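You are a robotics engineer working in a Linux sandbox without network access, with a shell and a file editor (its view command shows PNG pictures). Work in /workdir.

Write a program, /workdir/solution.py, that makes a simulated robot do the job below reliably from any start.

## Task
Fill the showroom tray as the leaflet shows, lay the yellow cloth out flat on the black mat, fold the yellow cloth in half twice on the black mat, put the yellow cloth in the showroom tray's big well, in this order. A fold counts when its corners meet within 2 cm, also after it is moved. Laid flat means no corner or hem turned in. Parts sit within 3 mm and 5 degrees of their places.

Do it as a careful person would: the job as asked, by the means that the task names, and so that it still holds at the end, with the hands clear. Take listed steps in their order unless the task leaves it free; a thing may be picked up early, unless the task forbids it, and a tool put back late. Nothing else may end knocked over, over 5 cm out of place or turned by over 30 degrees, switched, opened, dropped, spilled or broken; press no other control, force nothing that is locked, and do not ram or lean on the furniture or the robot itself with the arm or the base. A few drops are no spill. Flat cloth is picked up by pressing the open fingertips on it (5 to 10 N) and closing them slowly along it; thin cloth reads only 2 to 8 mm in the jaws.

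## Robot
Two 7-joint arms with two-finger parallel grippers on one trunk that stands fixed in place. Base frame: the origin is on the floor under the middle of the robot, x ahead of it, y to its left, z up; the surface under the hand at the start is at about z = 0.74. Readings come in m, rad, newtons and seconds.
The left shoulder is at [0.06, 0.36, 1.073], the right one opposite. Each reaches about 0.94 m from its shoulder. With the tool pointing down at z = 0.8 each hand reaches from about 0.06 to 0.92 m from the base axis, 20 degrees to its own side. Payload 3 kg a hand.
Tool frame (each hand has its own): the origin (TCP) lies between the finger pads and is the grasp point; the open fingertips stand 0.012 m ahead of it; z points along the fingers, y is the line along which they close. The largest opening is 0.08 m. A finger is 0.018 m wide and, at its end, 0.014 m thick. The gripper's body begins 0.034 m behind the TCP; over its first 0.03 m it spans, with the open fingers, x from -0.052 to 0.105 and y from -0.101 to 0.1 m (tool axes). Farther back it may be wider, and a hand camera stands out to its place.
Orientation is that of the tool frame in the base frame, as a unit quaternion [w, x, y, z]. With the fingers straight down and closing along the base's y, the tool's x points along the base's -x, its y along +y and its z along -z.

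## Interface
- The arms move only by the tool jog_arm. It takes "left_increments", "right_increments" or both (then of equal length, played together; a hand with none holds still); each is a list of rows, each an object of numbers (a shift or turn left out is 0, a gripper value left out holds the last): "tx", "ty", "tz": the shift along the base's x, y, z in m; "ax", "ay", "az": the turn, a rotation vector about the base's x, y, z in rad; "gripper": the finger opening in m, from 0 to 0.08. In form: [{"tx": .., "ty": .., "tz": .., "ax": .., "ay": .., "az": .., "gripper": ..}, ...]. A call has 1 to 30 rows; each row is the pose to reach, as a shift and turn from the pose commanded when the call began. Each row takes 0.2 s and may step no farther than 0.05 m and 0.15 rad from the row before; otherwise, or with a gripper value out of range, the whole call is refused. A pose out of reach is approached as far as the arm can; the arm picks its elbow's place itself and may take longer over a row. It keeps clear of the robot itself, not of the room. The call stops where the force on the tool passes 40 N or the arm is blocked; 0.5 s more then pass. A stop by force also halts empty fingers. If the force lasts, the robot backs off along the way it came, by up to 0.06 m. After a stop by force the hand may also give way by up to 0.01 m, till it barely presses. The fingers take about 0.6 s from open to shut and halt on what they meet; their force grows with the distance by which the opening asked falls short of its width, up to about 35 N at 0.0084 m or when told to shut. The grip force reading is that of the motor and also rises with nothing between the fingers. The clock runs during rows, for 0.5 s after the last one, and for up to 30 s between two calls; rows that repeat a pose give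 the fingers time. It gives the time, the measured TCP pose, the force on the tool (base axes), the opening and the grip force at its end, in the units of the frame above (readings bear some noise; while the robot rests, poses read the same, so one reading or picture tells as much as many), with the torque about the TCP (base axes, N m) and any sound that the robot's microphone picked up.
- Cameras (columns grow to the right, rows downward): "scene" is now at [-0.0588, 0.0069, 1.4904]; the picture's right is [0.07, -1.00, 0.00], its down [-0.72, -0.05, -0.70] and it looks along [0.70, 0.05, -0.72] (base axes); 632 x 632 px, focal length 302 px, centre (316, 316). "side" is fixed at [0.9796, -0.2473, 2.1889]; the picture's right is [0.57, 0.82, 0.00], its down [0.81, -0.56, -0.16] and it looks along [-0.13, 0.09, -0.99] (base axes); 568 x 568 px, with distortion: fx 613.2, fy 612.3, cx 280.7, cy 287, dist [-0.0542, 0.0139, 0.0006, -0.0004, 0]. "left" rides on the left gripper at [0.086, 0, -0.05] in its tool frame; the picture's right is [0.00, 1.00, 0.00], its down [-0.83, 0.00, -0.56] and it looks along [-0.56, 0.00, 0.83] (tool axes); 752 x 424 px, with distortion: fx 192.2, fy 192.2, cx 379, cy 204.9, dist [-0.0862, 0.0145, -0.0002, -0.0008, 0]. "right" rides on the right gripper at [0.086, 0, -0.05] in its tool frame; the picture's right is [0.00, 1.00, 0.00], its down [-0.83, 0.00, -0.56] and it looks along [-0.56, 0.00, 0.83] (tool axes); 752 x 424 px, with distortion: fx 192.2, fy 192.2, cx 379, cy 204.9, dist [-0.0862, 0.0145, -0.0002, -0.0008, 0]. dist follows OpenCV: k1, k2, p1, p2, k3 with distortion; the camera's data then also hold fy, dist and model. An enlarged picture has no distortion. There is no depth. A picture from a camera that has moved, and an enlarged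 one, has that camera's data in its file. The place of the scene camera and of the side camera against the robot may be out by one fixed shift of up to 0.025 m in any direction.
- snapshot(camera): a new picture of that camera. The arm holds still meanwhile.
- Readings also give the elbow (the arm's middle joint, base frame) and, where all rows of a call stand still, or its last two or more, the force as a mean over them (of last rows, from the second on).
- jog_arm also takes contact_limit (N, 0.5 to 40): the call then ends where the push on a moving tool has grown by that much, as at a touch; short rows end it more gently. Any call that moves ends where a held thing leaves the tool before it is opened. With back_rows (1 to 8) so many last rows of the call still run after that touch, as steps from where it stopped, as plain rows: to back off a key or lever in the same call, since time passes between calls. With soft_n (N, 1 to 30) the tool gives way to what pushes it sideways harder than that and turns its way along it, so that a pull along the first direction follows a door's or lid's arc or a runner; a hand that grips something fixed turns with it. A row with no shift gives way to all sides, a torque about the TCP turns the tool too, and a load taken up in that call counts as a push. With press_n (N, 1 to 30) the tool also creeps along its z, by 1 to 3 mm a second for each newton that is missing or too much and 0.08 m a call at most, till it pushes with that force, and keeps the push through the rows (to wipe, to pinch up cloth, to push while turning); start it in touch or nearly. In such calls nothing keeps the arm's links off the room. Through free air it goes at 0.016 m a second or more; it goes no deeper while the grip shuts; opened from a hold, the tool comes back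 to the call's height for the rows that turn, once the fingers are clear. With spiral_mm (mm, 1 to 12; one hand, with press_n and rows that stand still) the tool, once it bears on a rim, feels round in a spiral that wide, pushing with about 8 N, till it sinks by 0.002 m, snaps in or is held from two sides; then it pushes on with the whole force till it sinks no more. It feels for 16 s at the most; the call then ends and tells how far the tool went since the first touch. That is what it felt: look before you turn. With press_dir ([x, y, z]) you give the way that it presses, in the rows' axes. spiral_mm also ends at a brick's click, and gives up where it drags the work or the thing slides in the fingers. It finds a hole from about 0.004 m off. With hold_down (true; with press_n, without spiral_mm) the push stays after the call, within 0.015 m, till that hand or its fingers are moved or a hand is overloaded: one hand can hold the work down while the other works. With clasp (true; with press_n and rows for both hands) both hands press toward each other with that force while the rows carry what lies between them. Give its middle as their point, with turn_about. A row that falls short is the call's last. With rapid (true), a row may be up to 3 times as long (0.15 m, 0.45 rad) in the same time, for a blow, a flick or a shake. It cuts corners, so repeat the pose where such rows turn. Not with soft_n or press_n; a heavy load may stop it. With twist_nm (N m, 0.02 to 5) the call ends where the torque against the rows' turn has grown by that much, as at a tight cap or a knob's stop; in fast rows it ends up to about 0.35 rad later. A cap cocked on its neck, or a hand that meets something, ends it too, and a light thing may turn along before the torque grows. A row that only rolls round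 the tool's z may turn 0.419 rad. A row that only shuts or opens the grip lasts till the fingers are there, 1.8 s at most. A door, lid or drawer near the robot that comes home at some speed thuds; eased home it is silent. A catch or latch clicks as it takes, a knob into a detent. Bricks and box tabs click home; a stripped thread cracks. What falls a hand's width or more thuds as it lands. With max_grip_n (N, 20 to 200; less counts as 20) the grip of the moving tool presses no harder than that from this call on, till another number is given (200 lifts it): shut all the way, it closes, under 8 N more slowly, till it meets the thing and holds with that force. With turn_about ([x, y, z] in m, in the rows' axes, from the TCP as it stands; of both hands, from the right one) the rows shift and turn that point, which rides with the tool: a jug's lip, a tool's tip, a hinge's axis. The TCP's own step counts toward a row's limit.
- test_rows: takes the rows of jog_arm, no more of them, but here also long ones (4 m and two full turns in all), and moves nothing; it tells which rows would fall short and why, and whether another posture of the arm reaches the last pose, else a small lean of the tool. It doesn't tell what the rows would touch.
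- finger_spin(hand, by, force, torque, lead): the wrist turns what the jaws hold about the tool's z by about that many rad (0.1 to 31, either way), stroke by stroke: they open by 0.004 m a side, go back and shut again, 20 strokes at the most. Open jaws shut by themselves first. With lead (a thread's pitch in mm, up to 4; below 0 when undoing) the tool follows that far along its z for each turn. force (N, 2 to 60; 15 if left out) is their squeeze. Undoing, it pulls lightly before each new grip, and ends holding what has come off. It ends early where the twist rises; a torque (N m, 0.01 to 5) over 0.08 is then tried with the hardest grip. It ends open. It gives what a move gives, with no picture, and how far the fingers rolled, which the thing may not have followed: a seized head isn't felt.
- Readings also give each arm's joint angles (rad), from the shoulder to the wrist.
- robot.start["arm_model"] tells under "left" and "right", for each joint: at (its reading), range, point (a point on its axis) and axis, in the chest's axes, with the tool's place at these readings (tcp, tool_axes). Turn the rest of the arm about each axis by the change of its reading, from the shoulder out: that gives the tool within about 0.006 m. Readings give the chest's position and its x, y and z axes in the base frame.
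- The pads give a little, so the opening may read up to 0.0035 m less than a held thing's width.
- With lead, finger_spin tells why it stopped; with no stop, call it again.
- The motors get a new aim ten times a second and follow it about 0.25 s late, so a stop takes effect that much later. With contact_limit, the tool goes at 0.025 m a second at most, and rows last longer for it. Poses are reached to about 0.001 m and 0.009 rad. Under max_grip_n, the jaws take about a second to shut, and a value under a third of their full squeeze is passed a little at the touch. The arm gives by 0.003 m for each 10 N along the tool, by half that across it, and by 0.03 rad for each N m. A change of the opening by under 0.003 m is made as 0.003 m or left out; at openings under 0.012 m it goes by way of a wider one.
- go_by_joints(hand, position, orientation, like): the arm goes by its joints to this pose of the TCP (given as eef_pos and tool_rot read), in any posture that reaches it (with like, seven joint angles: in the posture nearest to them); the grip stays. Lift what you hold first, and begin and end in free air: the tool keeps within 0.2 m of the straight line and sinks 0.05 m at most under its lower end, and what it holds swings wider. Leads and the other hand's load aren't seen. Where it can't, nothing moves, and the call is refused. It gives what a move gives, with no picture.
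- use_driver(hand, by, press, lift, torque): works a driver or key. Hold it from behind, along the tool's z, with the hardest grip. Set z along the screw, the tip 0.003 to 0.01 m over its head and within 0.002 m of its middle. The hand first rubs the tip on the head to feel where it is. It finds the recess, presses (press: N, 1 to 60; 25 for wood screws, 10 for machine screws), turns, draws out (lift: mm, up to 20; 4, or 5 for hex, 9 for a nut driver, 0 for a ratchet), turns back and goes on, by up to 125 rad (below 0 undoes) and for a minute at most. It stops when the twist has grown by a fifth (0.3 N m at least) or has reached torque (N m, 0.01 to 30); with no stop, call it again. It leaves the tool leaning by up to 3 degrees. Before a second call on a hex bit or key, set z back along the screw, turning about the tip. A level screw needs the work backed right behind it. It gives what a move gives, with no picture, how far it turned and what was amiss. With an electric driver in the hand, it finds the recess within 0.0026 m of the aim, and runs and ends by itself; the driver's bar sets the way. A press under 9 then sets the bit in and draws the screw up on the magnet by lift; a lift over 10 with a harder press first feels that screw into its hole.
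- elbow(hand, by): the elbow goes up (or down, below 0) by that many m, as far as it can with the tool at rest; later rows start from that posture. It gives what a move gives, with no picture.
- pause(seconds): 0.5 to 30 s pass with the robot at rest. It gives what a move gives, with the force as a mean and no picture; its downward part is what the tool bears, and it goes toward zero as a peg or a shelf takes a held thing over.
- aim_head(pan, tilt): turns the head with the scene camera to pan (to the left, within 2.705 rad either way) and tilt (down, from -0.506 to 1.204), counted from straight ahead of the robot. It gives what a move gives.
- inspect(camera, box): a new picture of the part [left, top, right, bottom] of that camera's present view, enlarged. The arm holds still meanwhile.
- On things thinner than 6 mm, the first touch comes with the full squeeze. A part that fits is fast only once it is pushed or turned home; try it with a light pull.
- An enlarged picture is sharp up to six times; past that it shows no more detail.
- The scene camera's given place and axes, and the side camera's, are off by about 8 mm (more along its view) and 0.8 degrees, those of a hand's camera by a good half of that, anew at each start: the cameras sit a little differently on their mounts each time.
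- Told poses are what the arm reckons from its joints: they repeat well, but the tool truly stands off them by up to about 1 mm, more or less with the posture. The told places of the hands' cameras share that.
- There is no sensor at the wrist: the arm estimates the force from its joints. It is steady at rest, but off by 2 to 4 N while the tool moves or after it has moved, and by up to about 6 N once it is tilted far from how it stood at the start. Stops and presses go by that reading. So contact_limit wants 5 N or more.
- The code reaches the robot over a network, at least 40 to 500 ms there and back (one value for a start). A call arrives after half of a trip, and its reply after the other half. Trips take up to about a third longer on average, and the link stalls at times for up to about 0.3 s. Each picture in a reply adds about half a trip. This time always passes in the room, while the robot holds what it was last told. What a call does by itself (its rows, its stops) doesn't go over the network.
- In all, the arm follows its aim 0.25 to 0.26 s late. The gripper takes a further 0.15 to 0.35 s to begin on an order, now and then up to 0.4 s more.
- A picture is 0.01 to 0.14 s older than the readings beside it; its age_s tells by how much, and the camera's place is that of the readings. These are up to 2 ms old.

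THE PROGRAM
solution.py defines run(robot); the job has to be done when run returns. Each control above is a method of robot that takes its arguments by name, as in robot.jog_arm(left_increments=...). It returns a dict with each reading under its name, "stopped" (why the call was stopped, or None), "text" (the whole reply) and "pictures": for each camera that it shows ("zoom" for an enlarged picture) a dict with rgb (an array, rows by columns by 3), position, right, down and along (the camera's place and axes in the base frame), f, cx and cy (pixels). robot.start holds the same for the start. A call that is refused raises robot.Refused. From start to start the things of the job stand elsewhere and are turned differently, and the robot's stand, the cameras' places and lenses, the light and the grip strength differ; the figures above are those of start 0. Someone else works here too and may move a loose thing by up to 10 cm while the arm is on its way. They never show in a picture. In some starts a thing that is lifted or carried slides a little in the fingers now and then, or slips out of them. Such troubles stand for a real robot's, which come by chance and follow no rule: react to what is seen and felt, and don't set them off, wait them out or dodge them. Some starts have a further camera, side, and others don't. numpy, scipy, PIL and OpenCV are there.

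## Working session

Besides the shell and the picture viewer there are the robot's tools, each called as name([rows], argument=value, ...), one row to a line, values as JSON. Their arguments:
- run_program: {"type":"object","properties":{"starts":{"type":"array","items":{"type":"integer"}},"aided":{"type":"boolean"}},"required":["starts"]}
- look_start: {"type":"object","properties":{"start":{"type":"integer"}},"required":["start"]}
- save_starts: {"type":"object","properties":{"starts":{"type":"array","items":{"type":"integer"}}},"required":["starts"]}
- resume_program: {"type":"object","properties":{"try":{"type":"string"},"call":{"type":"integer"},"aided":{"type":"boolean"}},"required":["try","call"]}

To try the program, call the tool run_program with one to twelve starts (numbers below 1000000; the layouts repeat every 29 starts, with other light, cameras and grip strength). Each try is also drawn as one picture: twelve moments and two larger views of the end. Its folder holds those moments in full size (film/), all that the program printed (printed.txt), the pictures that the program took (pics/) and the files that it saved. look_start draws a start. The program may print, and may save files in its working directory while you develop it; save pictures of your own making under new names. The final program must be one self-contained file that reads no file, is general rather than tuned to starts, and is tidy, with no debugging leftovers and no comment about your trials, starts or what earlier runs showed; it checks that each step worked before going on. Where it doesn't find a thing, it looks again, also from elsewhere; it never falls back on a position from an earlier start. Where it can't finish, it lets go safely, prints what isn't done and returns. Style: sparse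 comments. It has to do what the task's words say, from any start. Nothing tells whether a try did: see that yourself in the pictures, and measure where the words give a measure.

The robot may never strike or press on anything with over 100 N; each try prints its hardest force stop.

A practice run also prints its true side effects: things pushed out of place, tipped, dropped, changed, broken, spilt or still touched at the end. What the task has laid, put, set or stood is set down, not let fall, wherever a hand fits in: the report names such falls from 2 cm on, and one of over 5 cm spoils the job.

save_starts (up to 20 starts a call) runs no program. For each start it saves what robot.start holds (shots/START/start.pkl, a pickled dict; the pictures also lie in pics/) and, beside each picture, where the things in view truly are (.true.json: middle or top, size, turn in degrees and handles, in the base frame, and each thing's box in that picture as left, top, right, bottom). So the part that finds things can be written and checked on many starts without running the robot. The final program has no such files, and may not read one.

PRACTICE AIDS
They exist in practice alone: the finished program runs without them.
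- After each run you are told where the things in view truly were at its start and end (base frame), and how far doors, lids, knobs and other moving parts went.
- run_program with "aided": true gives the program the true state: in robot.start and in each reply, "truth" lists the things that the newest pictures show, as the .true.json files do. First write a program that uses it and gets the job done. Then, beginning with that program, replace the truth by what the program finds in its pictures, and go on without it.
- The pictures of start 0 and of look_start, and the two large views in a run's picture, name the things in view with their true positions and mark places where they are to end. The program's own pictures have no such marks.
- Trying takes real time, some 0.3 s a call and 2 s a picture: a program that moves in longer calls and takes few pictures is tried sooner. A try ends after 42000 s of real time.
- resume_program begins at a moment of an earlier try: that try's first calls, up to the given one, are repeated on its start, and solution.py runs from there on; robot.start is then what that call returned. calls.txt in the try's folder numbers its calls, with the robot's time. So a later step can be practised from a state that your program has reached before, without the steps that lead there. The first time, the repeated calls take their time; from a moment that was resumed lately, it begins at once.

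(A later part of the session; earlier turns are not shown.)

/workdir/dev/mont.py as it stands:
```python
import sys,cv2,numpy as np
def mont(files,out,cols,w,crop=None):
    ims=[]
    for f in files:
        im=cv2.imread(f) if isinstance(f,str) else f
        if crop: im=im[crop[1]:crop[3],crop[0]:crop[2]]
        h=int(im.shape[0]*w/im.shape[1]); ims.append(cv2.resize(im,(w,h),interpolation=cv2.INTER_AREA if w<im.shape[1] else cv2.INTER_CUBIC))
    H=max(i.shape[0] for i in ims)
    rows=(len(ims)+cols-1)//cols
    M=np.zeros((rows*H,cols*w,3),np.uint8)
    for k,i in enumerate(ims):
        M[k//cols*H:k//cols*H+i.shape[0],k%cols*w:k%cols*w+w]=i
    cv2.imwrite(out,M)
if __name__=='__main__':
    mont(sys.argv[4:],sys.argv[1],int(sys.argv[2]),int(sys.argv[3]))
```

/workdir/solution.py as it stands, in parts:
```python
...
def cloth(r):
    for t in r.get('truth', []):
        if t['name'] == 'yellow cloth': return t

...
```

View /workdir/tmp/m1.png

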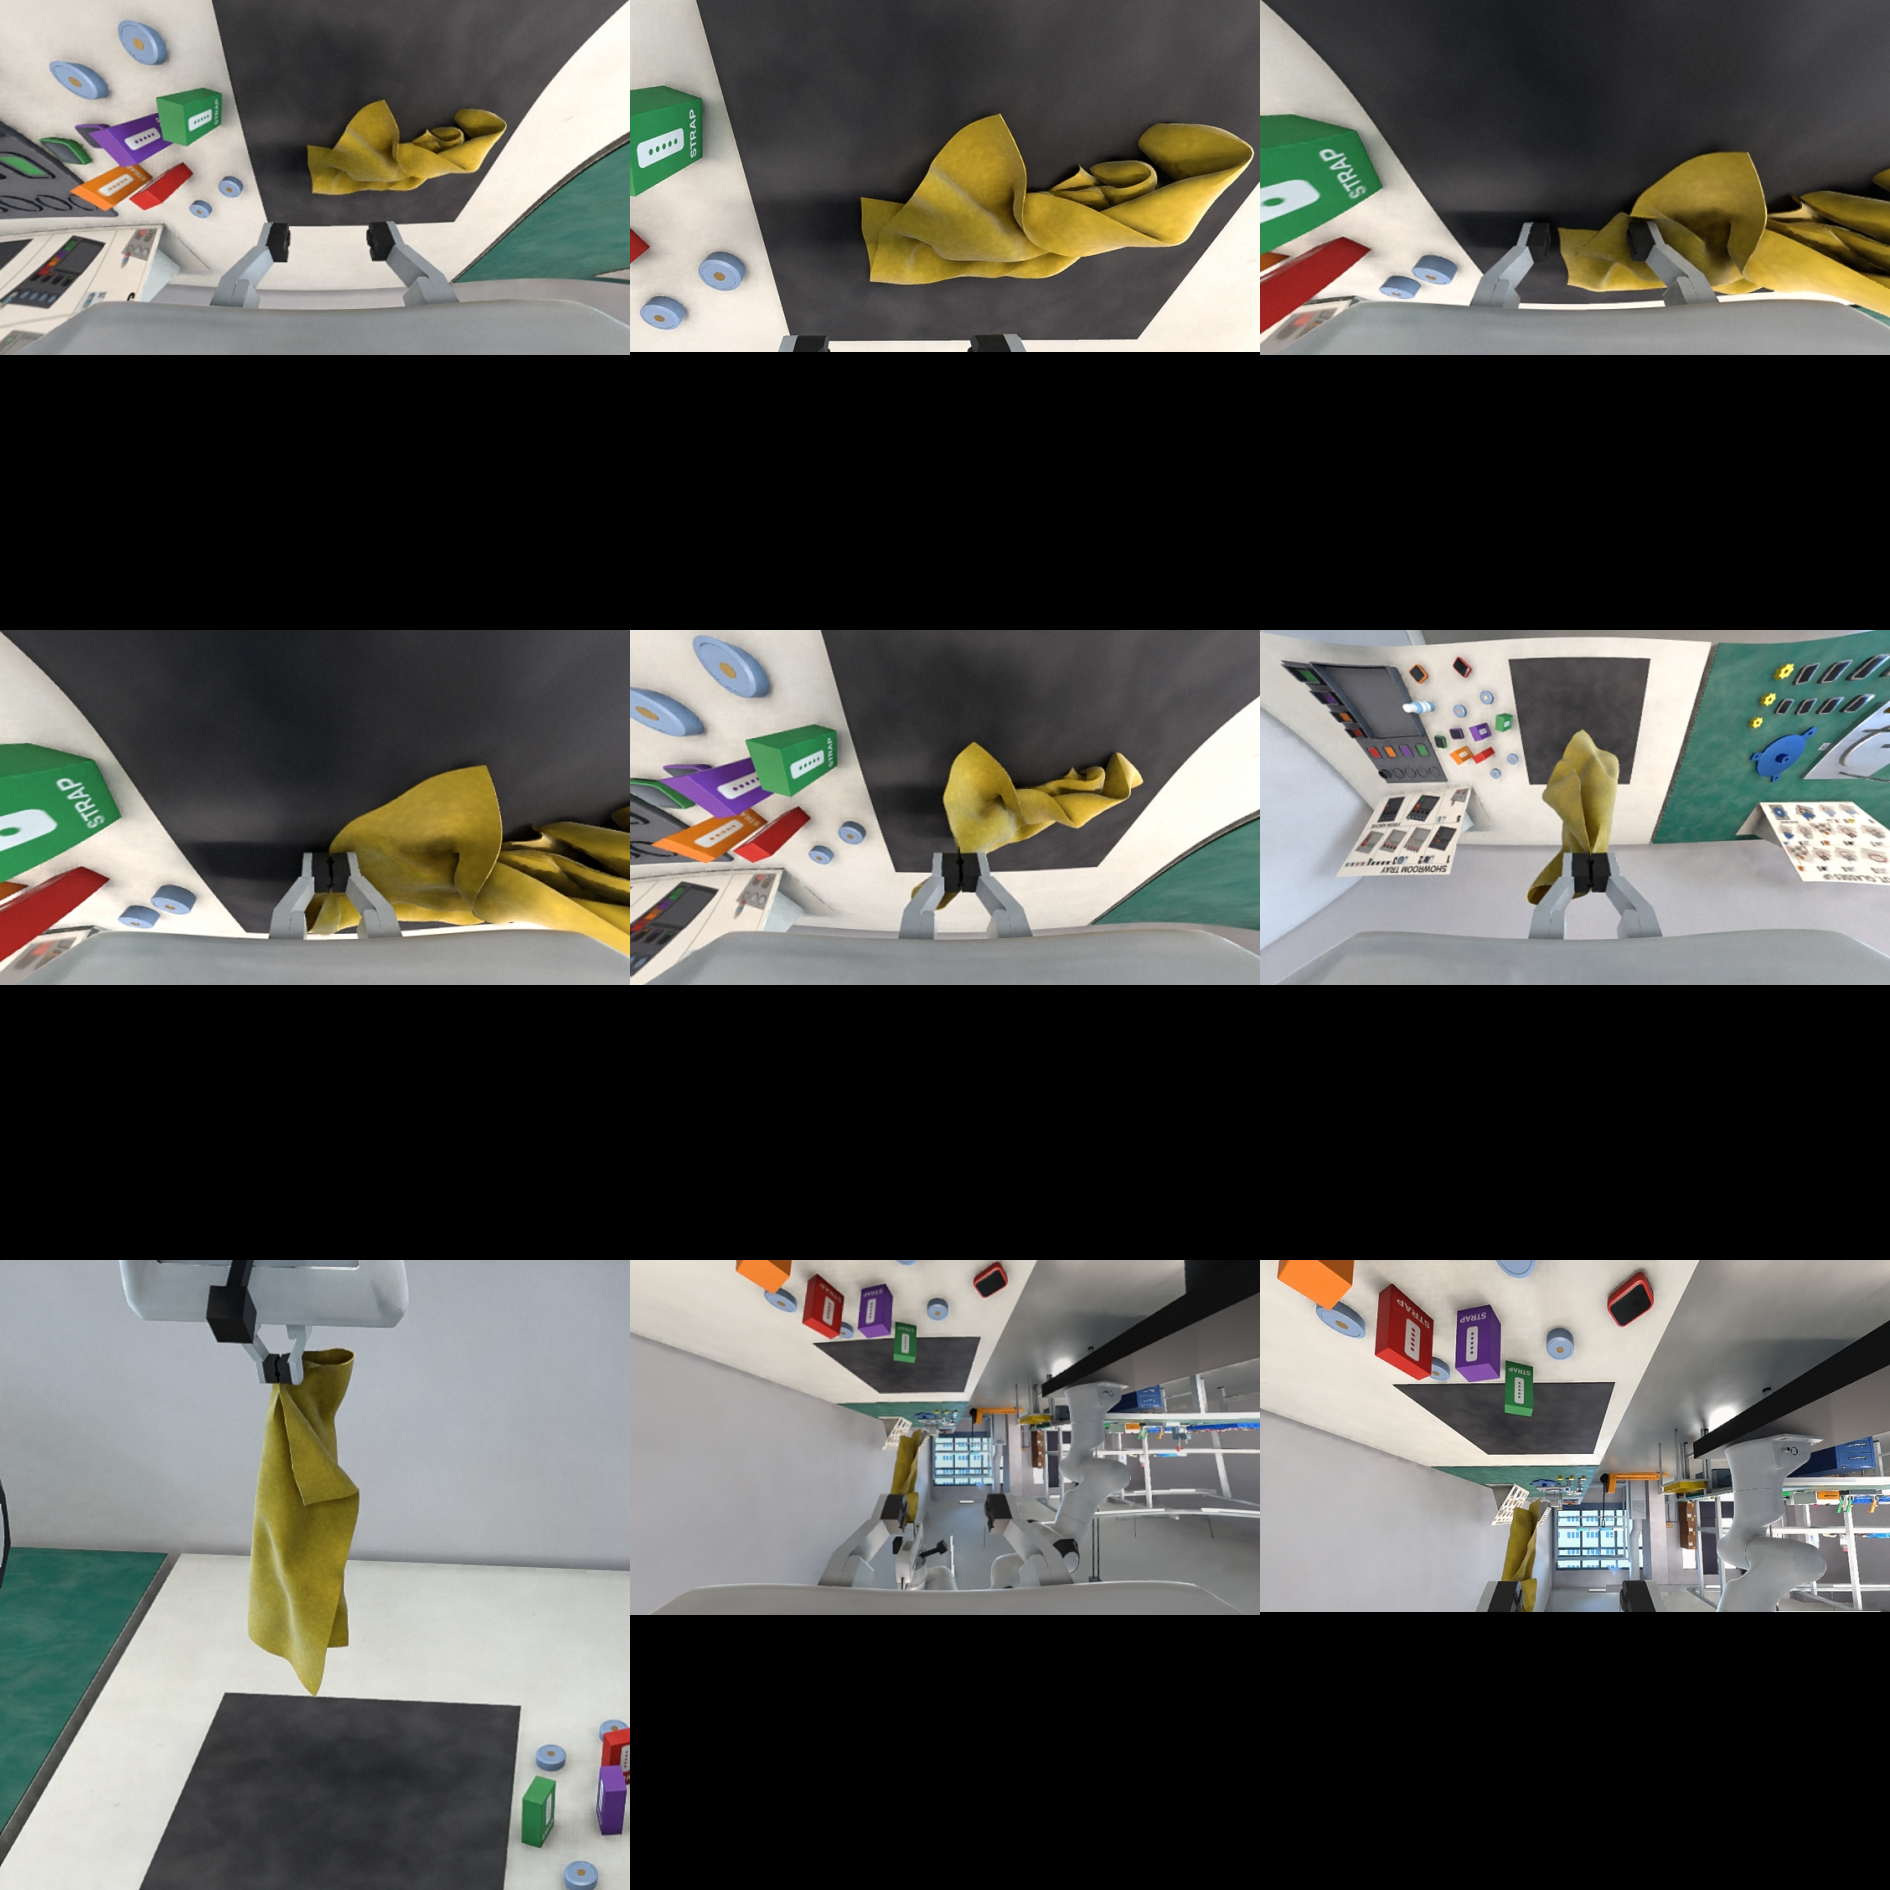

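```bash
cd /workdir; which gcc g++ cc; pip list 2>/dev/null | head -30; cat > dev/truth.py <<'E'
import json,glob,numpy as np
def things(s):
    th={}
    for f in glob.glob(f'/workdir/shots/{s%29}/pics/*.true.json'):
        for t in json.load(open(f))['things']:
            th[(t['name'],tuple(t.get('centre',t.get('top'))))]=t
    return list(th.values())
E
python3 - <<'E'
import sys; sys.path.insert(0,'dev')
from truth import *
for s in range(29):
    T=things(s); P=[t for t in T if 'foot_top_z' in t]
    o=[]
    for t in P:
        c=np.array(t['centre'][:2]); dr=np.linalg.norm(c-[.06,-.36]); dl=np.linalg.norm(c-[.06,.36])
        if dr>0.8: o.append('%s%s R%.0f L%.0f'%(t['name'].split()[0][0],t['name'].split()[-1][0].upper(),dr*1000,dl*1000))
    C=np.array([t['centre'][:2] for t in P]); D=np.linalg.norm(C[:,None]-C[None],axis=2)+np.eye(len(C))
    print(s,len(P),'mind %.3f'%D.min(),'; '.join(o))
E
```

```text
0 13 mind 0.061 rC R860 L901; rC R843 L825
1 13 mind 0.051 rC R857 L847; pH R862 L917; oP R835 L942; rC R817 L772
2 13 mind 0.051 pH R883 L968; oP R805 L870; rH R855 L843
3 13 mind 0.046 pH R820 L1051; oP R866 L1090; rC R866 L1015; rP R804 L902
4 13 mind 0.056 pP R803 L793; rC R873 L903; rH R817 L919
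5 13 mind 0.056 pP R861 L859; oP R800 L801; rH R849 L950
6 13 mind 0.057 rC R819 L926; rH R857 L1013; rP R856 L891
7 13 mind 0.056 gP R872 L1049; rC R833 L847
8 13 mind 0.065 
9 13 mind 0.054 gP R845 L888; rH R831 L925
10 13 mind 0.059 rC R902 L840; pH R840 L747; rC R836 L922; oP R848 L881
11 13 mind 0.056 rC R802 L968; pH R854 L880; rP R849 L964
12 13 mind 0.057 gP R822 L788; pP R883 L923; rC R823 L954
13 13 mind 0.064 pH R825 L951; oH R845 L855; oP R835 L896
14 13 mind 0.053 oP R846 L891; rC R826 L939
15 13 mind 0.061 rC R821 L700; pH R853 L851; pP R831 L768; oP R927 L836
16 13 mind 0.055 rC R817 L1005; oH R837 L937
17 13 mind 0.057 sB R869 L993; pH R801 L918; oP R881 L957
18 13 mind 0.053 pH R862 L989; rC R870 L911
19 13 mind 0.065 oP R850 L940
20 13 mind 0.058 rC R836 L760; rC R823 L951; pH R841 L867
21 13 mind 0.055 gP R807 L874; rC R813 L776; oP R884 L967; rC R881 L882
22 13 mind 0.061 pH R858 L860; rC R815 L781
23 13 mind 0.062 rC R893 L799; gP R802 L828; rC R842 L727
24 13 mind 0.057 pP R851 L990
25 13 mind 0.057 rC R808 L1025
26 13 mind 0.057 pH R831 L960; pP R884 L948
27 13 mind 0.058 oP R829 L883; rP R824 L942
28 13 mind 0.060 sB R864 L871; pH R833 L941; pP R800 L780which: no gcc in (/usr/local/sbin:/usr/local/bin:/usr/sbin:/usr/bin:/sbin:/bin)
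which: no g++ in (/usr/local/sbin:/usr/local/bin:/usr/sbin:/usr/bin:/sbin:/bin)
which: no cc in (/usr/local/sbin:/usr/local/bin:/usr/sbin:/usr/bin:/sbin:/bin)
```

```bash
cd /workdir; mkdir -p src; cat > src/a_core.py <<'E'
"""Fill the showroom tray, lay the cloth flat, fold it twice and put it in the big well."""
import itertools
import math

import cv2
import numpy as np
from scipy import ndimage, optimize
from scipy.spatial.transform import Rotation

UP = np.array([0.0, 0.0, 1.0])
TIP = 0.012


class Trouble(Exception):
    """A step failed and could not be made good."""


def norm(v):
    return float(np.linalg.norm(v))


def unit(v):
    return np.asarray(v, float) / max(norm(v), 1e-12)


def wrap(a, period=2 * math.pi):
    return (a + period / 2) % period - period / 2


def heading(v):
    return math.atan2(v[1], v[0])


def along(a):
    return np.array([math.cos(a), math.sin(a)])


def perp(v):
    return np.array([-v[1], v[0]])


def at(xy, z):
    return np.array([xy[0], xy[1], z], float)


def rot_z(a):
    c, s = math.cos(a), math.sin(a)
    return np.array([[c, -s, 0], [s, c, 0], [0, 0, 1.0]])


def rot_vec(v):
    return cv2.Rodrigues(np.asarray(v, float))[0]


def tool_rot(angles):
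    """Yaw of the camera side, pitch of the fingers toward that side, roll along the jaws."""
    yaw, pitch, roll = angles
    cp, sp, cr, sr = math.cos(pitch), math.sin(pitch), math.cos(roll), math.sin(roll)
    return rot_z(yaw) @ np.array([[cp, 0, -sp], [0, 1, 0], [sp, 0, cp]]) @ \
        np.array([[1, 0, 0], [0, -cr, sr], [0, -sr, -cr]])


def tool_angles(rot, near_yaw):
    yaw = math.atan2(rot[1, 0], rot[0, 0])
    return np.array([near_yaw + wrap(yaw - near_yaw), math.asin(np.clip(rot[2, 0], -1, 1)),
                     math.atan2(-rot[2, 1], -rot[2, 2])])


# ---------------------------------------------------------------- arms

class Arm:
    def __init__(self, rig, name):
        self.rig, self.name = rig, name
        self.side = 1 if name == 'left' else -1
        model = rig.robot.start['arm_model'][name]
        points = np.array(model['point'])
        self.shoulder = points[0] + rig.robot.start['chest position']
        self.stretch = norm(points[3] - points[0]) + norm(points[4] - points[3])
        tool_z = np.array(model['tool_axes'])[:, 2]
        hand = np.array(model['tcp']) - points[5]
        self.hand_length = abs(float(hand @ tool_z))
        self.hand_offset = math.sqrt(hand @ hand - self.hand_length ** 2)
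        self.angles = np.array([self.side * math.pi, 0, 0])
        self.opening = 0.08
        self.mount = np.zeros(6)

    def read(self, key):
        return self.rig.last[f'{self.name}_{key}']

    @property
    def pos(self):
        return np.array(self.read('eef_pos'))

    @property
    def rot(self):
        w, x, y, z = self.read('tool_rot')
        return Rotation.from_quat([x, y, z, w]).as_matrix()

    @property
    def width(self):
        return self.read('grip_width')

    def azimuth(self, p):
        return heading(np.asarray(p)[:2] - self.shoulder[:2])

    def wrist(self, p, rot):
        back = p - self.hand_length * rot[:, 2]
        out = back - self.shoulder
        return back - self.hand_offset * unit(out - (out @ rot[:, 2]) * rot[:, 2])

    def slack(self, p, angles):
        """Reach to spare at this pose, in m."""
        return self.stretch - norm(self.wrist(np.asarray(p, float), tool_rot(angles)) - self.shoulder)

    def yaw_for(self, p, yaw):
        """That yaw, unwrapped into the wrist's range, or None in its dead zone."""
        turn = (self.side * (yaw - self.azimuth(p)) + 0.35) % (2 * math.pi) - 0.35
        return self.azimuth(p) + self.side * turn if turn < 5.0 else None

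    def go(self, *stops, **options):
        return self.rig.go({self: list(stops)}, **options)

    def grip(self, opening, rows=3, **options):
        self.opening = opening
        return self.rig.jog({self: [{'gripper': opening}] * rows}, **options)


class Rig:
    def __init__(self, robot):
        self.robot = robot
        self.last = robot.start
        self.left, self.right = Arm(self, 'left'), Arm(self, 'right')
        self.arms = (self.left, self.right)
        self.note(robot.start)

    def note(self, reply):
        self.last = reply
        for arm in self.arms:
            arm.angles = tool_angles(arm.rot, arm.angles[0])
        return reply

    def other(self, arm):
        return self.left if arm is self.right else self.right

    def jog(self, rows, **options):
        return self.note(self.robot.jog_arm(**{f'{a.name}_increments': r for a, r in rows.items()}, **options))

    def pause(self, seconds):
        self.note(self.robot.pause(seconds=seconds))

    def go(self, stops, speed=0.22, opening=None, **options):
        """Move each arm through its stops (position, angles), in step with the other."""
        path = {arm: [np.r_[arm.pos, arm.angles]] for arm in stops}
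        for leg in zip(*stops.values()):
            ends = {arm: np.r_[p, path[arm][-1][3:] if a is None else a] for arm, (p, a) in zip(stops, leg)}
            count = max(1, *(math.ceil(max(norm((e - path[arm][-1])[:3]) / (0.2 * speed),
                                           float(np.abs((e - path[arm][-1])[3:]).sum()) / 0.135))
                             for arm, e in ends.items()))
            for arm, end in ends.items():
                path[arm] += list(np.linspace(path[arm][-1], end, count + 1)[1:])
        total = len(next(iter(path.values()))) - 1
        done = 0
        while done < total:
            count = min(30, total - done)
            while any(abs(path[a][done + k][3] - path[a][done][3]) > 2.6 for a in path for k in range(count + 1)):
                count -= 1
            rows = {arm: self.rows(arm, path[arm][done:done + count + 1], opening) for arm in path}
            reply = self.jog(rows, **options)
            if reply['stopped']:
                break
            done += count
        return self.last

    @staticmethod
    def rows(arm, poses, opening):
        p0, r0 = arm.pos, arm.rot
        shift_lag = poses[0][:3] - p0
        turn_lag = Rotation.from_matrix(tool_rot(poses[0][3:]) @ r0.T).as_rotvec()
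        if opening is not None:
            arm.opening = opening
        rows = []
        for k, pose in enumerate(poses[1:], 1):
            caught = min(1.0, k * 0.004 / max(norm(shift_lag), 1e-9), k * 0.01 / max(norm(turn_lag), 1e-9))
            shift = pose[:3] - p0 - (1 - caught) * shift_lag
            turn = Rotation.from_matrix(tool_rot(pose[3:]) @ r0.T @ rot_vec((caught - 1) * turn_lag)).as_rotvec()
            row = dict(zip(('tx', 'ty', 'tz', 'ax', 'ay', 'az'), map(float, np.r_[shift, turn])))
            if opening is not None:
                row['gripper'] = float(opening)
            rows.append(row)
        return rows


# ---------------------------------------------------------------- cameras

class View:
    """One picture with its camera's place; a hand camera's is corrected by the arm's mount error."""

    def __init__(self, data, arm=None):
        self.rgb, self.arm = data['rgb'], arm
        self.told_pos = np.array(data['position'], float)
        u, _, vt = np.linalg.svd(np.array([data['right'], data['down'], data['along']], float).T)
        self.told_rot = u @ vt
        self.focal = np.array([data['f'], data.get('fy', data['f'])])
        self.centre = np.array([data['cx'], data['cy']]) - 0.5
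        self.dist = np.array(data['dist'], float) if 'dist' in data else None
        self.size = np.array(self.rgb.shape[1::-1])
        self.tcp = arm.pos if arm else None
        self.tool = arm.rot if arm else None
        self.width = arm.width if arm else None

    def pose(self, mount=None):
        if self.arm is None:
            return self.told_pos, self.told_rot
        mount = self.arm.mount if mount is None else mount
        return self.told_pos + self.told_rot @ mount[:3], self.told_rot @ rot_vec(mount[3:])

    def project(self, points, mount=None):
        pos, rot = self.pose(mount)
        q = (np.asarray(points, float) - pos) @ rot
        xy = q[..., :2] / np.maximum(q[..., 2:], 1e-3)
        if self.dist is not None:
            k1, k2, p1, p2, k3 = self.dist
            x, y = xy[..., 0], xy[..., 1]
            r2 = x * x + y * y
            k = 1 + r2 * (k1 + r2 * (k2 + r2 * k3))
            xy = np.stack([x * k + 2 * p1 * x * y + p2 * (r2 + 2 * x * x),
                           y * k + p1 * (r2 + 2 * y * y) + 2 * p2 * x * y], -1)
        return xy * self.focal + self.centre

    def rays(self, pixels):
        pixels = np.asarray(pixels, float)
        xy = ((pixels - self.centre) / self.focal).reshape(-1, 1, 2)
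        if self.dist is not None:
            xy = cv2.undistortPointsIter(xy, np.eye(3), self.dist, None, None,
                                         (cv2.TERM_CRITERIA_COUNT, 30, 0))
        return (np.c_[xy.reshape(-1, 2), np.ones(len(xy))] @ self.pose()[1].T).reshape(*pixels.shape[:-1], 3)

    def on_plane(self, pixels, z):
        pos, rays = self.pose()[0], self.rays(pixels)
        return pos + rays * (z - pos[2]) / rays[..., 2:]

    def sees(self, pixels, margin=0):
        return np.all((pixels >= margin) & (pixels <= self.size - 1 - margin), -1)


class Eyes:
    def __init__(self, rig):
        self.rig = rig
        self.whole = {name: View(data, self.arm(name)) for name, data in rig.robot.start['pictures'].items()}

    def arm(self, camera):
        return {'left': self.rig.left, 'right': self.rig.right}.get(camera)

    def snap(self, camera):
        reply = self.rig.robot.snapshot(camera=camera)
        self.whole[camera] = View(reply['pictures'][camera], self.arm(camera))
        return self.whole[camera]

    def expected(self, camera):
        """The last whole view of that camera, moved to where the camera is now."""
        view, arm = View.__new__(View), self.arm(camera)
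        vars(view).update(vars(self.whole[camera]))
        if arm:
            turn = arm.rot @ view.tool.T
            view.told_pos, view.told_rot = arm.pos + turn @ (view.told_pos - view.tcp), turn @ view.told_rot
            view.tcp, view.tool, view.width = arm.pos, arm.rot, arm.width
        return view

    def zoom(self, camera, points):
        """An enlarged picture that holds these points."""
        view = self.expected(camera)
        pixels = view.project(np.reshape(points, (-1, 3)))
        half = np.maximum(np.ptp(pixels, axis=0) / 2, view.size / 14)
        middle = np.clip((pixels.max(0) + pixels.min(0)) / 2, view.size / 14, view.size * 13 / 14)
        box = np.r_[np.maximum(middle - half, 0), np.minimum(middle + half, view.size)]
        reply = self.rig.robot.inspect(camera=camera, box=[int(v) for v in box])
        return View(reply['pictures']['zoom'], self.arm(camera))


def cube(centre, half):
    return np.asarray(centre) + np.array(list(itertools.product((-1, 1), repeat=3))) * half
E
cat > dev/dbg.py <<'E'


# ---- practice helpers
import pickle
def truth(reply, name):
    return [t for t in reply.get('truth', []) if name in t['name']]
def say(tag, arm):
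    print(tag, arm.rig.last['time_s'], arm.pos, np.round(arm.angles, 2), 'F', arm.read('ft_force'), 'w', arm.width, arm.rig.last['stopped'])
class Spy:
    """Keeps the newest truth."""
    def __init__(s, robot):
        s._r = robot; s.cloth = None; s.things = []
        s._see(robot.start)
    def _see(s, r):
        if isinstance(r, dict) and r.get('truth') and r.get('pictures'):
            s.things = r['truth']
            c = truth(r, 'cloth')
            if c: s.cloth = c[0]
    def __getattr__(s, k):
        v = getattr(s._r, k)
        if k in ('start', 'Refused'): return v
        def f(**kw):
            r = v(**kw); s._see(r); return r
        return f
    def own(s): return np.array(s.cloth['own_corners'])
    def tell(s, tag): print(tag, s.cloth['own_corners'], s.cloth['lies_open'], s.cloth['top_z'])
E
cat > dev/e1.py <<'E'

MAT = 0.742
def pinch(arm, xy, yaw, w=0.04, pitch=0.0):
    y = [arm.yaw_for(xy, yaw + k * math.pi) for k in (0, 1)]
    y = min((v for v in y if v is not None), key=lambda v: abs(v - arm.angles[0]))
    a = (y, pitch, 0)
    arm.go((at(xy, max(0.86, min(arm.pos[2], 0.9))), a), (at(xy, 0.78), a), opening=w)
    arm.go((at(xy, MAT + TIP + 0.006), a), speed=0.06)
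    arm.rig.jog({arm: [{}] * 4}, press_n=7)
    arm.rig.jog({arm: [{'gripper': float(v)} for v in np.linspace(w, 0, 6)[1:]] + [{}] * 2}, press_n=7)
    say('pinch', arm)

def run(robot):
    robot = Spy(robot)
    rig = Rig(robot); eyes = Eyes(rig); L, R = rig.left, rig.right
    print(L.stretch, L.hand_length, L.hand_offset, R.stretch, R.hand_length, R.hand_offset)
    c = np.array(robot.cloth['centre'])
    o = robot.own()
    g = o[0][:2] + unit((c - o[0])[:2]) * 0.015
    pinch(L, g, heading(c - o[0]) + math.pi / 2, 0.05)
    R.go(([0.5, -0.25, 1.0], None))
    L.go((at(g, 0.95), None), ([0.68, 0.0, 1.12], (math.pi, 0, 0)))
    rig.pause(1)
    eyes.zoom('scene', cube([0.68, 0.0, 0.95], [0.05, 0.15, 0.2])); robot.tell('hang')
    low = np.argmin(robot.own()[:, 2]); h = L.pos[2] - robot.own()[low, 2]
    L.go(([0.68, -0.03, MAT + h], None), ([0.68, -0.03 + h + 0.03, 0.77], None), speed=0.15)
    L.grip(0.04); L.go(([0.6, 0.4, 1.0], None))
    eyes.zoom('scene', cube([0.7, 0.14, 0.75], [0.15, 0.2, 0.02])); robot.tell('laid')
    o = robot.own(); c = np.array(robot.cloth['centre'])
    d = unit((c - o[low])[:2])
    pinch(R, o[low][:2] + d * 0.012, heading(d) + math.pi / 2, 0.04)
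    eyes.snap('right')
    R.go((at(R.pos, 0.95), None), ([0.64, 0.1, 1.14], (-math.pi, 0, 0)))
    rig.pause(1)
    for k in range(3):
        eyes.zoom('scene', cube([0.64, 0.1, 0.95], [0.05, 0.15, 0.2])); robot.tell('hang2')
        R.go((R.pos, R.angles + [1.05, 0, 0]))
    eyes.snap('right')
    low2 = np.argmin(robot.own()[:, 2]); h = R.pos[2] - robot.own()[low2, 2]
    R.go(([0.62, 0.24, MAT + h], (0.3, 0.6, 0)), ([0.64, 0.24 - h - 0.02, 0.80], (0.3, 0.2, 0)), speed=0.15)
    eyes.zoom('scene', cube([0.66, 0.1, 0.75], [0.15, 0.2, 0.02])); robot.tell('laid2')
    o = robot.own(); c = np.array(robot.cloth['centre'])
    d = unit((c - o[low2])[:2])
    pinch(L, o[low2][:2] + d * 0.012, heading(d) + math.pi / 2, 0.04)
    rig.go({L: [([0.65, 0.2, 1.0], None)], R: [([0.65, -0.1, 1.0], None)]})
    rig.pause(1)
    eyes.zoom('scene', cube([0.65, 0.05, 0.9], [0.05, 0.2, 0.15])); robot.tell('diag')
    eyes.snap('left')
E
cat > dev/last.sh <<'E'
#!/bin/bash
# montage of the program's pictures of the n-th last run
cd /workdir; R=$(ls -d runs/* | tail -${1:-1} | head -1); echo $R; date
python3 dev/mont.py tmp/m1.png ${2:-4} ${3:-400} $(ls $R/pics/*.png | grep -v /000_)
E
chmod +x dev/last.sh; cat src/a_core.py dev/dbg.py dev/e1.py > solution.py
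```

```text
(no output)
```

run_program(starts=[16,24], aided=true)

```text
start 16: the program ran to its end; ended at 70 s after 36 calls; force stops 0; side effects: sh cloth is still touched; picture: runs/006_start16/film.png
truly, at the start (base frame, m): small cleaner bottle middle [0.596, -0.121, 0.78], turned 139.0 degrees; round watch charger middle [0.568, -0.215, 0.746], turned -52.0 degrees; green watch head middle [0.72, -0.276, 0.745], turned -95.0 degrees; green strap pack middle [0.66, -0.167, 0.772], turned -8.0 degrees; round watch charger middle [0.783, -0.161, 0.746], turned 133.0 degrees; purple watch head middle [0.654, -0.084, 0.745], turned 106.0 degrees; purple strap pack middle [0.716, -0.129, 0.772], turned -176.0 degrees; round watch charger middle [0.868, -0.238, 0.746], turned -79.0 degrees; orange watch head middle [0.863, -0.123, 0.745], turned -88.0 degrees; orange strap pack middle [0.772, -0.086, 0.772], turned 12.0 degrees; round watch charger middle [0.573, -0.302, 0.746], turned -62.0 degrees; red watch head middle [0.646, -0.271, 0.745], turned 135.0 degrees; red strap pack middle [0.71, -0.19, 0.772], turned 80.0 degrees; yellow cloth middle [0.782, 0.144, 0.76], its own corners [[0.809, 0.24, 0.743], [0.756, 0.169, 0.743], [0.695, 0.069, 0.743], [0.708, 0.1, 0.743]], 22% lying open; black mat top [0.73, 0.14, 0.742], turned -90.0 degrees; showroom tray's big well top [0.638, -0.435, 0.748], turned -90.0 degrees
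truly, at the end (base frame, m): small cleaner bottle middle [0.596, -0.121, 0.78], turned 139.0 degrees; round watch charger middle [0.568, -0.215, 0.746], turned -52.0 degrees; green watch head middle [0.72, -0.276, 0.745], turned -95.0 degrees; green strap pack middle [0.66, -0.167, 0.772], turned -8.0 degrees; round watch charger middle [0.783, -0.161, 0.746], turned 133.0 degrees; purple watch head middle [0.654, -0.084, 0.745], turned 106.0 degrees; purple strap pack middle [0.716, -0.129, 0.772], turned -176.0 degrees; round watch charger middle [0.868, -0.238, 0.746], turned -79.0 degrees; orange watch head middle [0.863, -0.123, 0.745], turned -88.0 degrees; orange strap pack middle [0.772, -0.086, 0.772], turned 12.0 degrees; round watch charger middle [0.573, -0.302, 0.746], turned -62.0 degrees; red watch head middle [0.646, -0.271, 0.745], turned 135.0 degrees; red strap pack middle [0.71, -0.19, 0.772], turned 80.0 degrees; yellow cloth middle [0.65, 0.192, 0.876], its own corners [[0.653, 0.2, 0.983], [0.587, 0.213, 0.864], [0.677, 0.179, 0.743], [0.661, 0.17, 0.792]], 11% lying open; black mat top [0.73, 0.14, 0.742], turned -90.0 degrees; showroom tray's big well top [0.638, -0.435, 0.748], turned -90.0 degrees
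0.7193441833196816 0.20713237 0.08791178133892574 0.7193616453311397 0.20714585 0.08781398993200058
pinch 12.9 [0.8061 0.2256 0.7571] [ 2.87 -0.    0.  ] F [-1.7, 0.1, 7.1] w 0.0027 None
hang [[0.673, 0.018, 1.091], [0.619, 0.005, 0.97], [0.72, 0.032, 0.844], [0.672, -0.049, 0.922]] 0.11 1.128
laid [[0.669, 0.294, 0.743], [0.606, 0.152, 0.751], [0.71, 0.029, 0.743], [0.668, 0.084, 0.756]] 0.3 0.78
pinch 37.2 [0.7079 0.0422 0.7565] [-2.91 -0.   -0.  ] F [-0.4, 1.2, 6.7] w 0.0 None
hang2 [[0.67, 0.294, 0.743], [0.607, 0.151, 0.749], [0.706, 0.025, 0.743], [0.665, 0.069, 0.746]] 0.32 0.779
hang2 [[0.67, 0.294, 0.743], [0.607, 0.151, 0.749], [0.706, 0.025, 0.743], [0.665, 0.069, 0.746]] 0.32 0.779
hang2 [[0.67, 0.294, 0.743], [0.607, 0.151, 0.749], [0.706, 0.025, 0.743], [0.665, 0.069, 0.746]] 0.32 0.779
laid2 [[0.67, 0.294, 0.743], [0.607, 0.151, 0.749], [0.706, 0.025, 0.743], [0.665, 0.069, 0.746]] 0.32 0.779
pinch 65.6 [0.6707 0.2818 0.7565] [ 3.19 -0.    0.  ] F [-0.3, 1.6, 7.0] w 0.0051 None
diag [[0.653, 0.2, 0.983], [0.582, 0.215, 0.866], [0.677, 0.179, 0.743], [0.66, 0.171, 0.791]] 0.11 1.01

start 24: the program ran to its end; ended at 66 s after 36 calls; force stops 0; side effects: sh cloth is still touched; picture: runs/006_start24/film.png
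truly, at the start (base frame, m): small cleaner bottle middle [0.65, -0.111, 0.78], turned 95.0 degrees; round watch charger middle [0.565, -0.222, 0.746], turned -15.0 degrees; green watch head middle [0.702, -0.288, 0.745], turned -81.0 degrees; green strap pack middle [0.747, -0.106, 0.772], turned -67.0 degrees; round watch charger middle [0.633, -0.275, 0.746], turned 111.0 degrees; purple watch head middle [0.849, -0.292, 0.745], turned -18.0 degrees; purple strap pack middle [0.891, -0.178, 0.772], turned -47.0 degrees; round watch charger middle [0.663, -0.19, 0.746], turned -28.0 degrees; orange watch head middle [0.56, -0.282, 0.745], turned -69.0 degrees; orange strap pack middle [0.767, -0.277, 0.772], turned 92.0 degrees; round watch charger middle [0.827, -0.146, 0.746], turned 34.0 degrees; red watch head middle [0.597, -0.058, 0.747], turned 113.0 degrees; red strap pack middle [0.593, -0.115, 0.772], turned 167.0 degrees; yellow cloth middle [0.781, 0.123, 0.76], its own corners [[0.769, 0.218, 0.743], [0.765, 0.137, 0.743], [0.765, 0.001, 0.743], [0.709, 0.136, 0.746]], 28% lying open; black mat top [0.73, 0.14, 0.742], turned -90.0 degrees; showroom tray's big well top [0.638, -0.435, 0.748], turned -90.0 degrees
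truly, at the end (base frame, m): small cleaner bottle middle [0.65, -0.111, 0.78], turned 95.0 degrees; round watch charger middle [0.565, -0.222, 0.746], turned -15.0 degrees; green watch head middle [0.702, -0.288, 0.745], turned -81.0 degrees; green strap pack middle [0.747, -0.106, 0.772], turned -67.0 degrees; round watch charger middle [0.633, -0.275, 0.746], turned 111.0 degrees; purple watch head middle [0.849, -0.292, 0.745], turned -18.0 degrees; purple strap pack middle [0.891, -0.178, 0.772], turned -47.0 degrees; round watch charger middle [0.663, -0.19, 0.746], turned -28.0 degrees; orange watch head middle [0.56, -0.282, 0.745], turned -69.0 degrees; orange strap pack middle [0.767, -0.277, 0.772], turned 92.0 degrees; round watch charger middle [0.827, -0.146, 0.746], turned 34.0 degrees; red watch head middle [0.597, -0.058, 0.747], turned 113.0 degrees; red strap pack middle [0.593, -0.115, 0.772], turned 167.0 degrees; yellow cloth middle [0.655, 0.189, 0.849], its own corners [[0.643, 0.199, 0.957], [0.588, 0.142, 0.772], [0.735, 0.126, 0.743], [0.66, 0.245, 0.817]], 14% lying open; black mat top [0.73, 0.14, 0.742], turned -90.0 degrees; showroom tray's big well top [0.638, -0.435, 0.748], turned -90.0 degrees
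0.719252250259144 0.2071157 0.08797605818351946 0.7193885161718385 0.20717259000000002 0.08768065894307533
pinch 12.6 [0.7711 0.2022 0.758 ] [ 3.27 -0.    0.01] F [-2.2, 0.2, 6.7] w 0.0028 None
hang [[0.666, 0.028, 1.087], [0.611, 0.013, 0.971], [0.725, 0.035, 0.831], [0.718, -0.007, 0.937]] 0.11 1.131
laid [[0.666, 0.322, 0.742], [0.616, 0.173, 0.743], [0.75, 0.033, 0.743], [0.712, 0.118, 0.746]] 0.34 0.779
pinch 34.1 [0.7463 0.044  0.7551] [-2.74 -0.   -0.01] F [-1.9, -0.2, 6.4] w 0.0 None
hang2 [[0.666, 0.322, 0.742], [0.616, 0.173, 0.743], [0.75, 0.033, 0.743], [0.712, 0.118, 0.746]] 0.34 0.779
hang2 [[0.666, 0.322, 0.742], [0.616, 0.173, 0.743], [0.75, 0.033, 0.743], [0.712, 0.118, 0.746]] 0.34 0.779
hang2 [[0.666, 0.322, 0.742], [0.616, 0.173, 0.743], [0.75, 0.033, 0.743], [0.712, 0.118, 0.746]] 0.34 0.779
laid2 [[0.666, 0.322, 0.742], [0.616, 0.173, 0.743], [0.75, 0.033, 0.743], [0.712, 0.118, 0.746]] 0.34 0.779
pinch 61.5 [0.6681 0.31   0.7583] [ 3.28 -0.    0.01] F [-0.9, 2.2, 6.4] w 0.0073 None
diag [[0.643, 0.199, 0.957], [0.592, 0.139, 0.772], [0.735, 0.126, 0.743], [0.661, 0.245, 0.817]] 0.14 1.004
```

```bash
cd /workdir; dev/last.sh 2 5 380; cp tmp/m1.png tmp/m2.png; dev/last.sh 1 5 380; python3 dev/mont.py tmp/m3.png 1 1900 tmp/m2.png tmp/m1.png
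```

```text
runs/006_start16
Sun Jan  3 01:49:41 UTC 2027
runs/006_start24
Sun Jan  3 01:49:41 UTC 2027
```

View /workdir/tmp/m3.png

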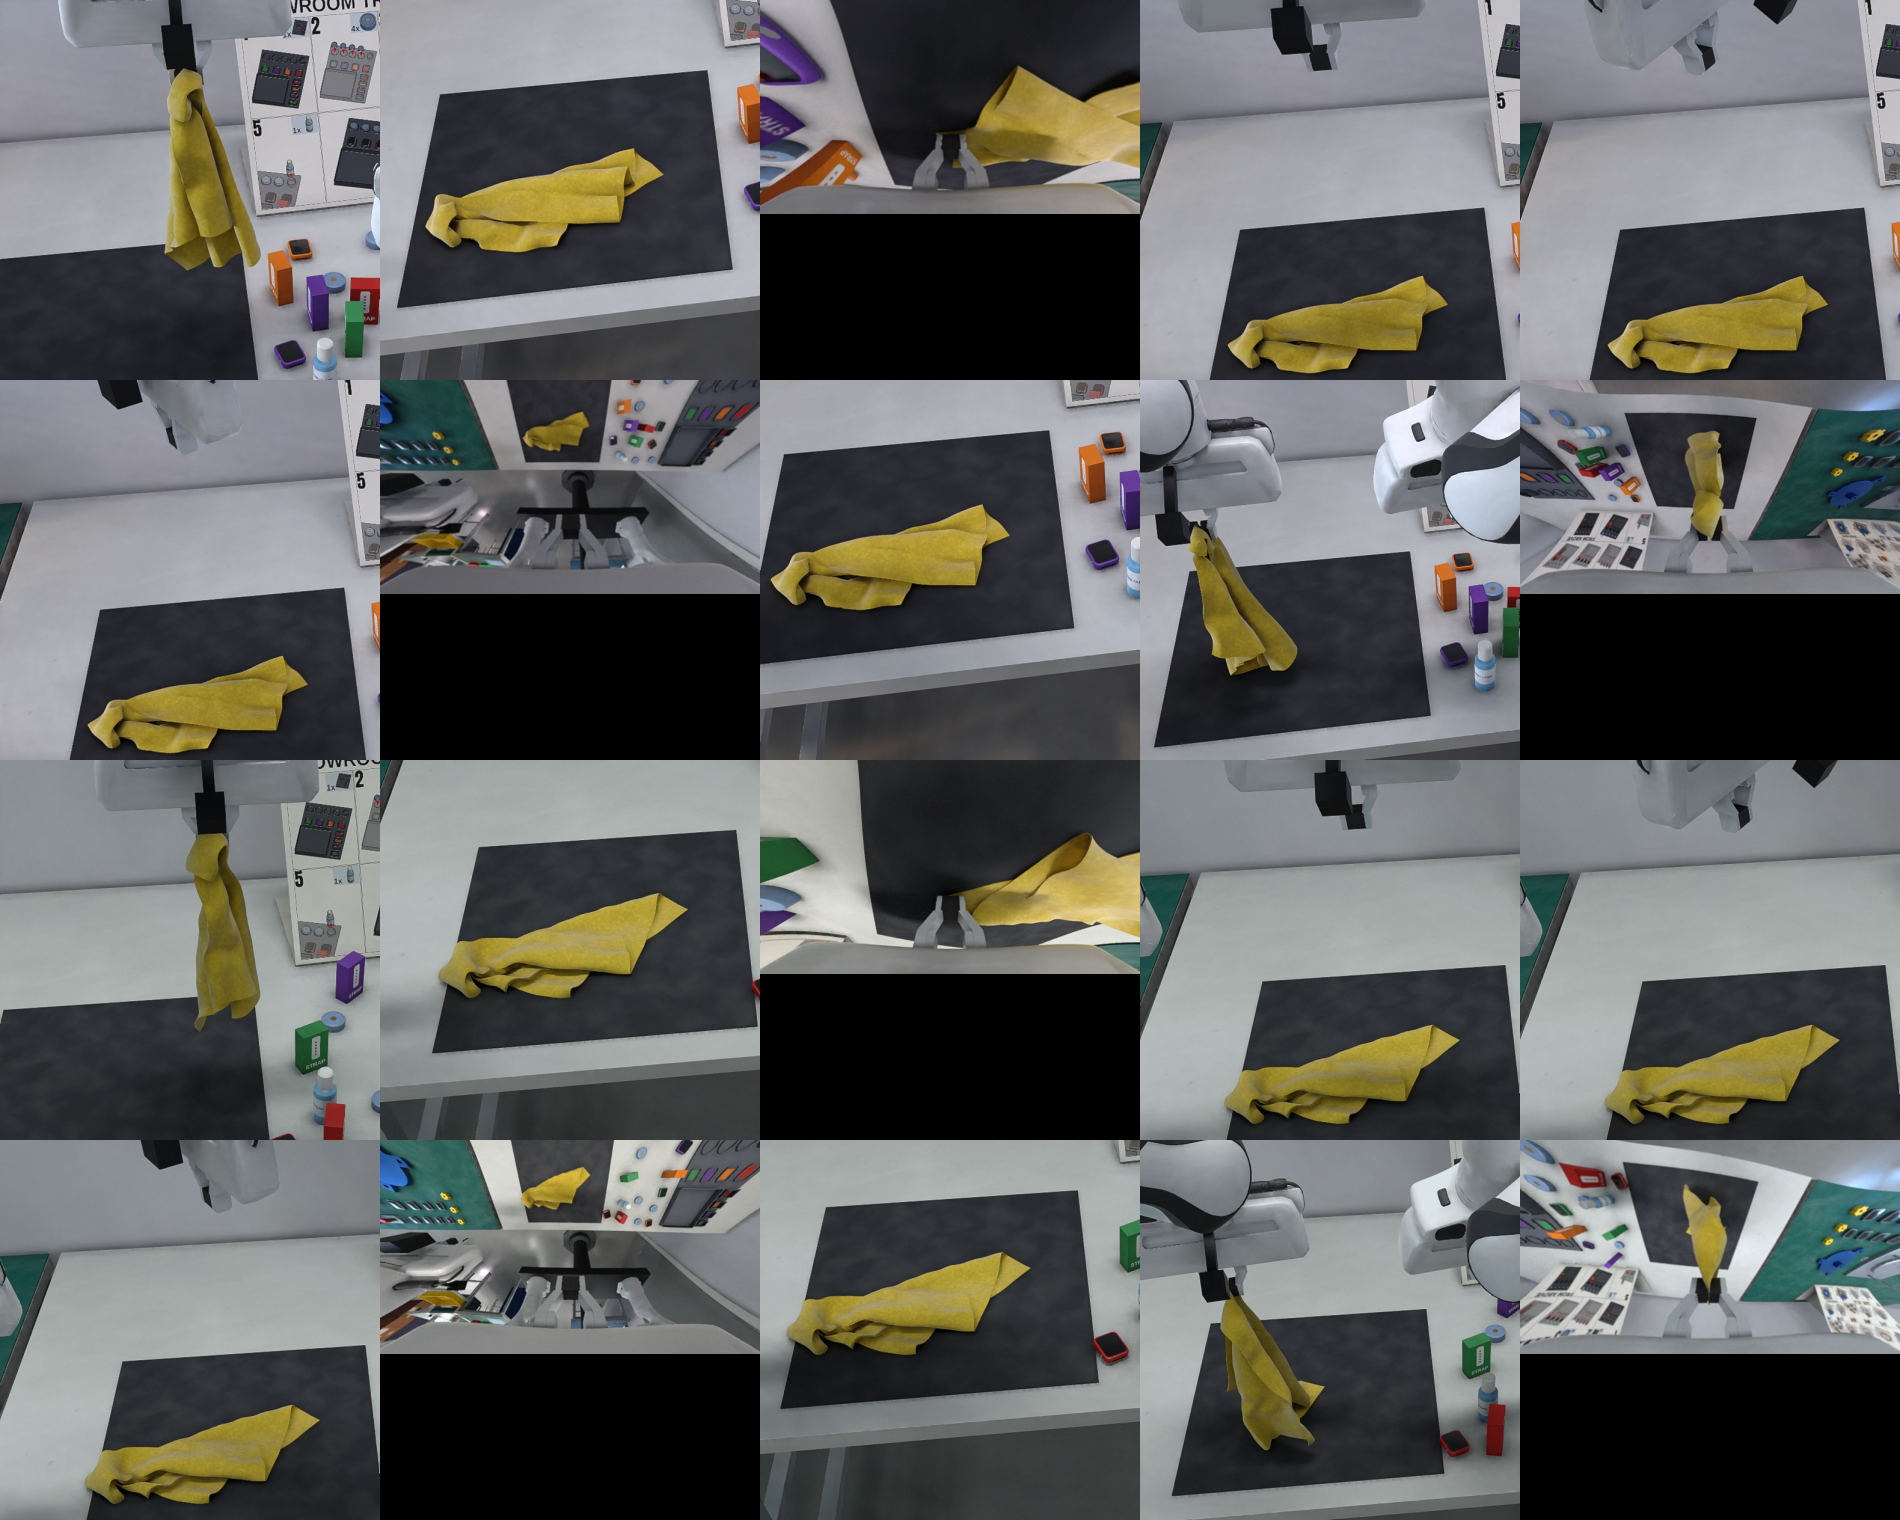

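```bash
cd /workdir; sed -n 8,18p runs/006_start24/calls.txt; cat > dev/e2.py <<'E'

MAT = 0.742
def pinch(arm, xy, yaw, w=0.04, pitch=0.0, roll=0.0, n=6, force=7):
    y = [arm.yaw_for(xy, yaw + k * math.pi) for k in (0, 1)]
    y = min((v for v in y if v is not None), key=lambda v: abs(v - arm.angles[0]))
    if abs(wrap(y - yaw)) > 1: roll = -roll
    a = (y, pitch, roll)
    arm.go((at(xy, max(0.82, min(arm.pos[2], 0.9))), a), (at(xy, 0.78), a), opening=w)
    arm.go((at(xy, MAT + TIP + 0.006), a), speed=0.06)
    arm.rig.jog({arm: [{}] * 4}, press_n=force)
    say('down', arm)
    arm.rig.jog({arm: [{'gripper': float(v)} for v in np.linspace(w, 0, n)[1:]] + [{}] * 2}, press_n=force)
    say('pinch', arm)

def run(robot):
    robot = Spy(robot)
    rig = Rig(robot); eyes = Eyes(rig); L, R = rig.left, rig.right
    eyes.snap('right')
    eyes.whole['scene'] = View(robot.snapshot(camera='scene')['pictures']['scene'])
    low = 2
    for inset, turn, w, roll in ((0.035, 0.5, 0.024, 0), (0.03, 0, 0.03, 0), (0.012, 0.5, 0.04, 0.12), (0.012, 0.5, 0.04, -0.12), (0.02, 0, 0.05, 0), (0.026, 0.5, 0.016, 0)):
        o = robot.own(); c = np.array(robot.cloth['centre'])
        d = unit((c - o[low])[:2])
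        print('--', inset, turn, w, roll, o[low], d)
        pinch(R, o[low][:2] + d * inset, heading(d) + math.pi * turn, w, roll=roll)
        p = R.pos
        eyes.zoom('right', cube(p, 0.04))
        R.go((p + [0, 0, 0.04], None))
        say('lifted', R)
        eyes.zoom('scene', cube(p, 0.06)); robot.tell('')
        R.go((p + [-d[0] * 0.01, -d[1] * 0.01, 0.002], None))
        R.grip(0.04)
        R.go((p + [0, 0, 0.08], None))
        eyes.zoom('scene', cube(p, 0.06))
E
sed -i "s/        self.whole = {name: View(data, self.arm(name)) for name, data in rig.robot.start\['pictures'\].items()}/        self.whole = {name: View(data, self.arm(name)) for name, data in rig.robot.start['pictures'].items()\n                      if name != 'zoom'}/" src/a_core.py
python3 - <<'E'
s=open('/workdir/src/a_core.py').read()
s=s.replace("""        view, arm = View.__new__(View), self.arm(camera)
        vars(view).update(vars(self.whole[camera]))""","""        view, arm = View.__new__(View), self.arm(camera)
        vars(view).update(vars(self.whole.get(camera) or self.snap(camera)))""")
open('/workdir/src/a_core.py','w').write(s)
E
cat src/a_core.py dev/dbg.py dev/e2.py > solution.py
```

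```text
8 18.4 s inspect
9 22.6 s jog_arm
10 24.2 s jog_arm
11 26.2 s jog_arm
12 26.3 s inspect
13 29.6 s jog_arm
14 30.6 s jog_arm
15 31.9 s jog_arm
16 34.1 s jog_arm
17 34.4 s snapshot
18 37.4 s jog_arm
```

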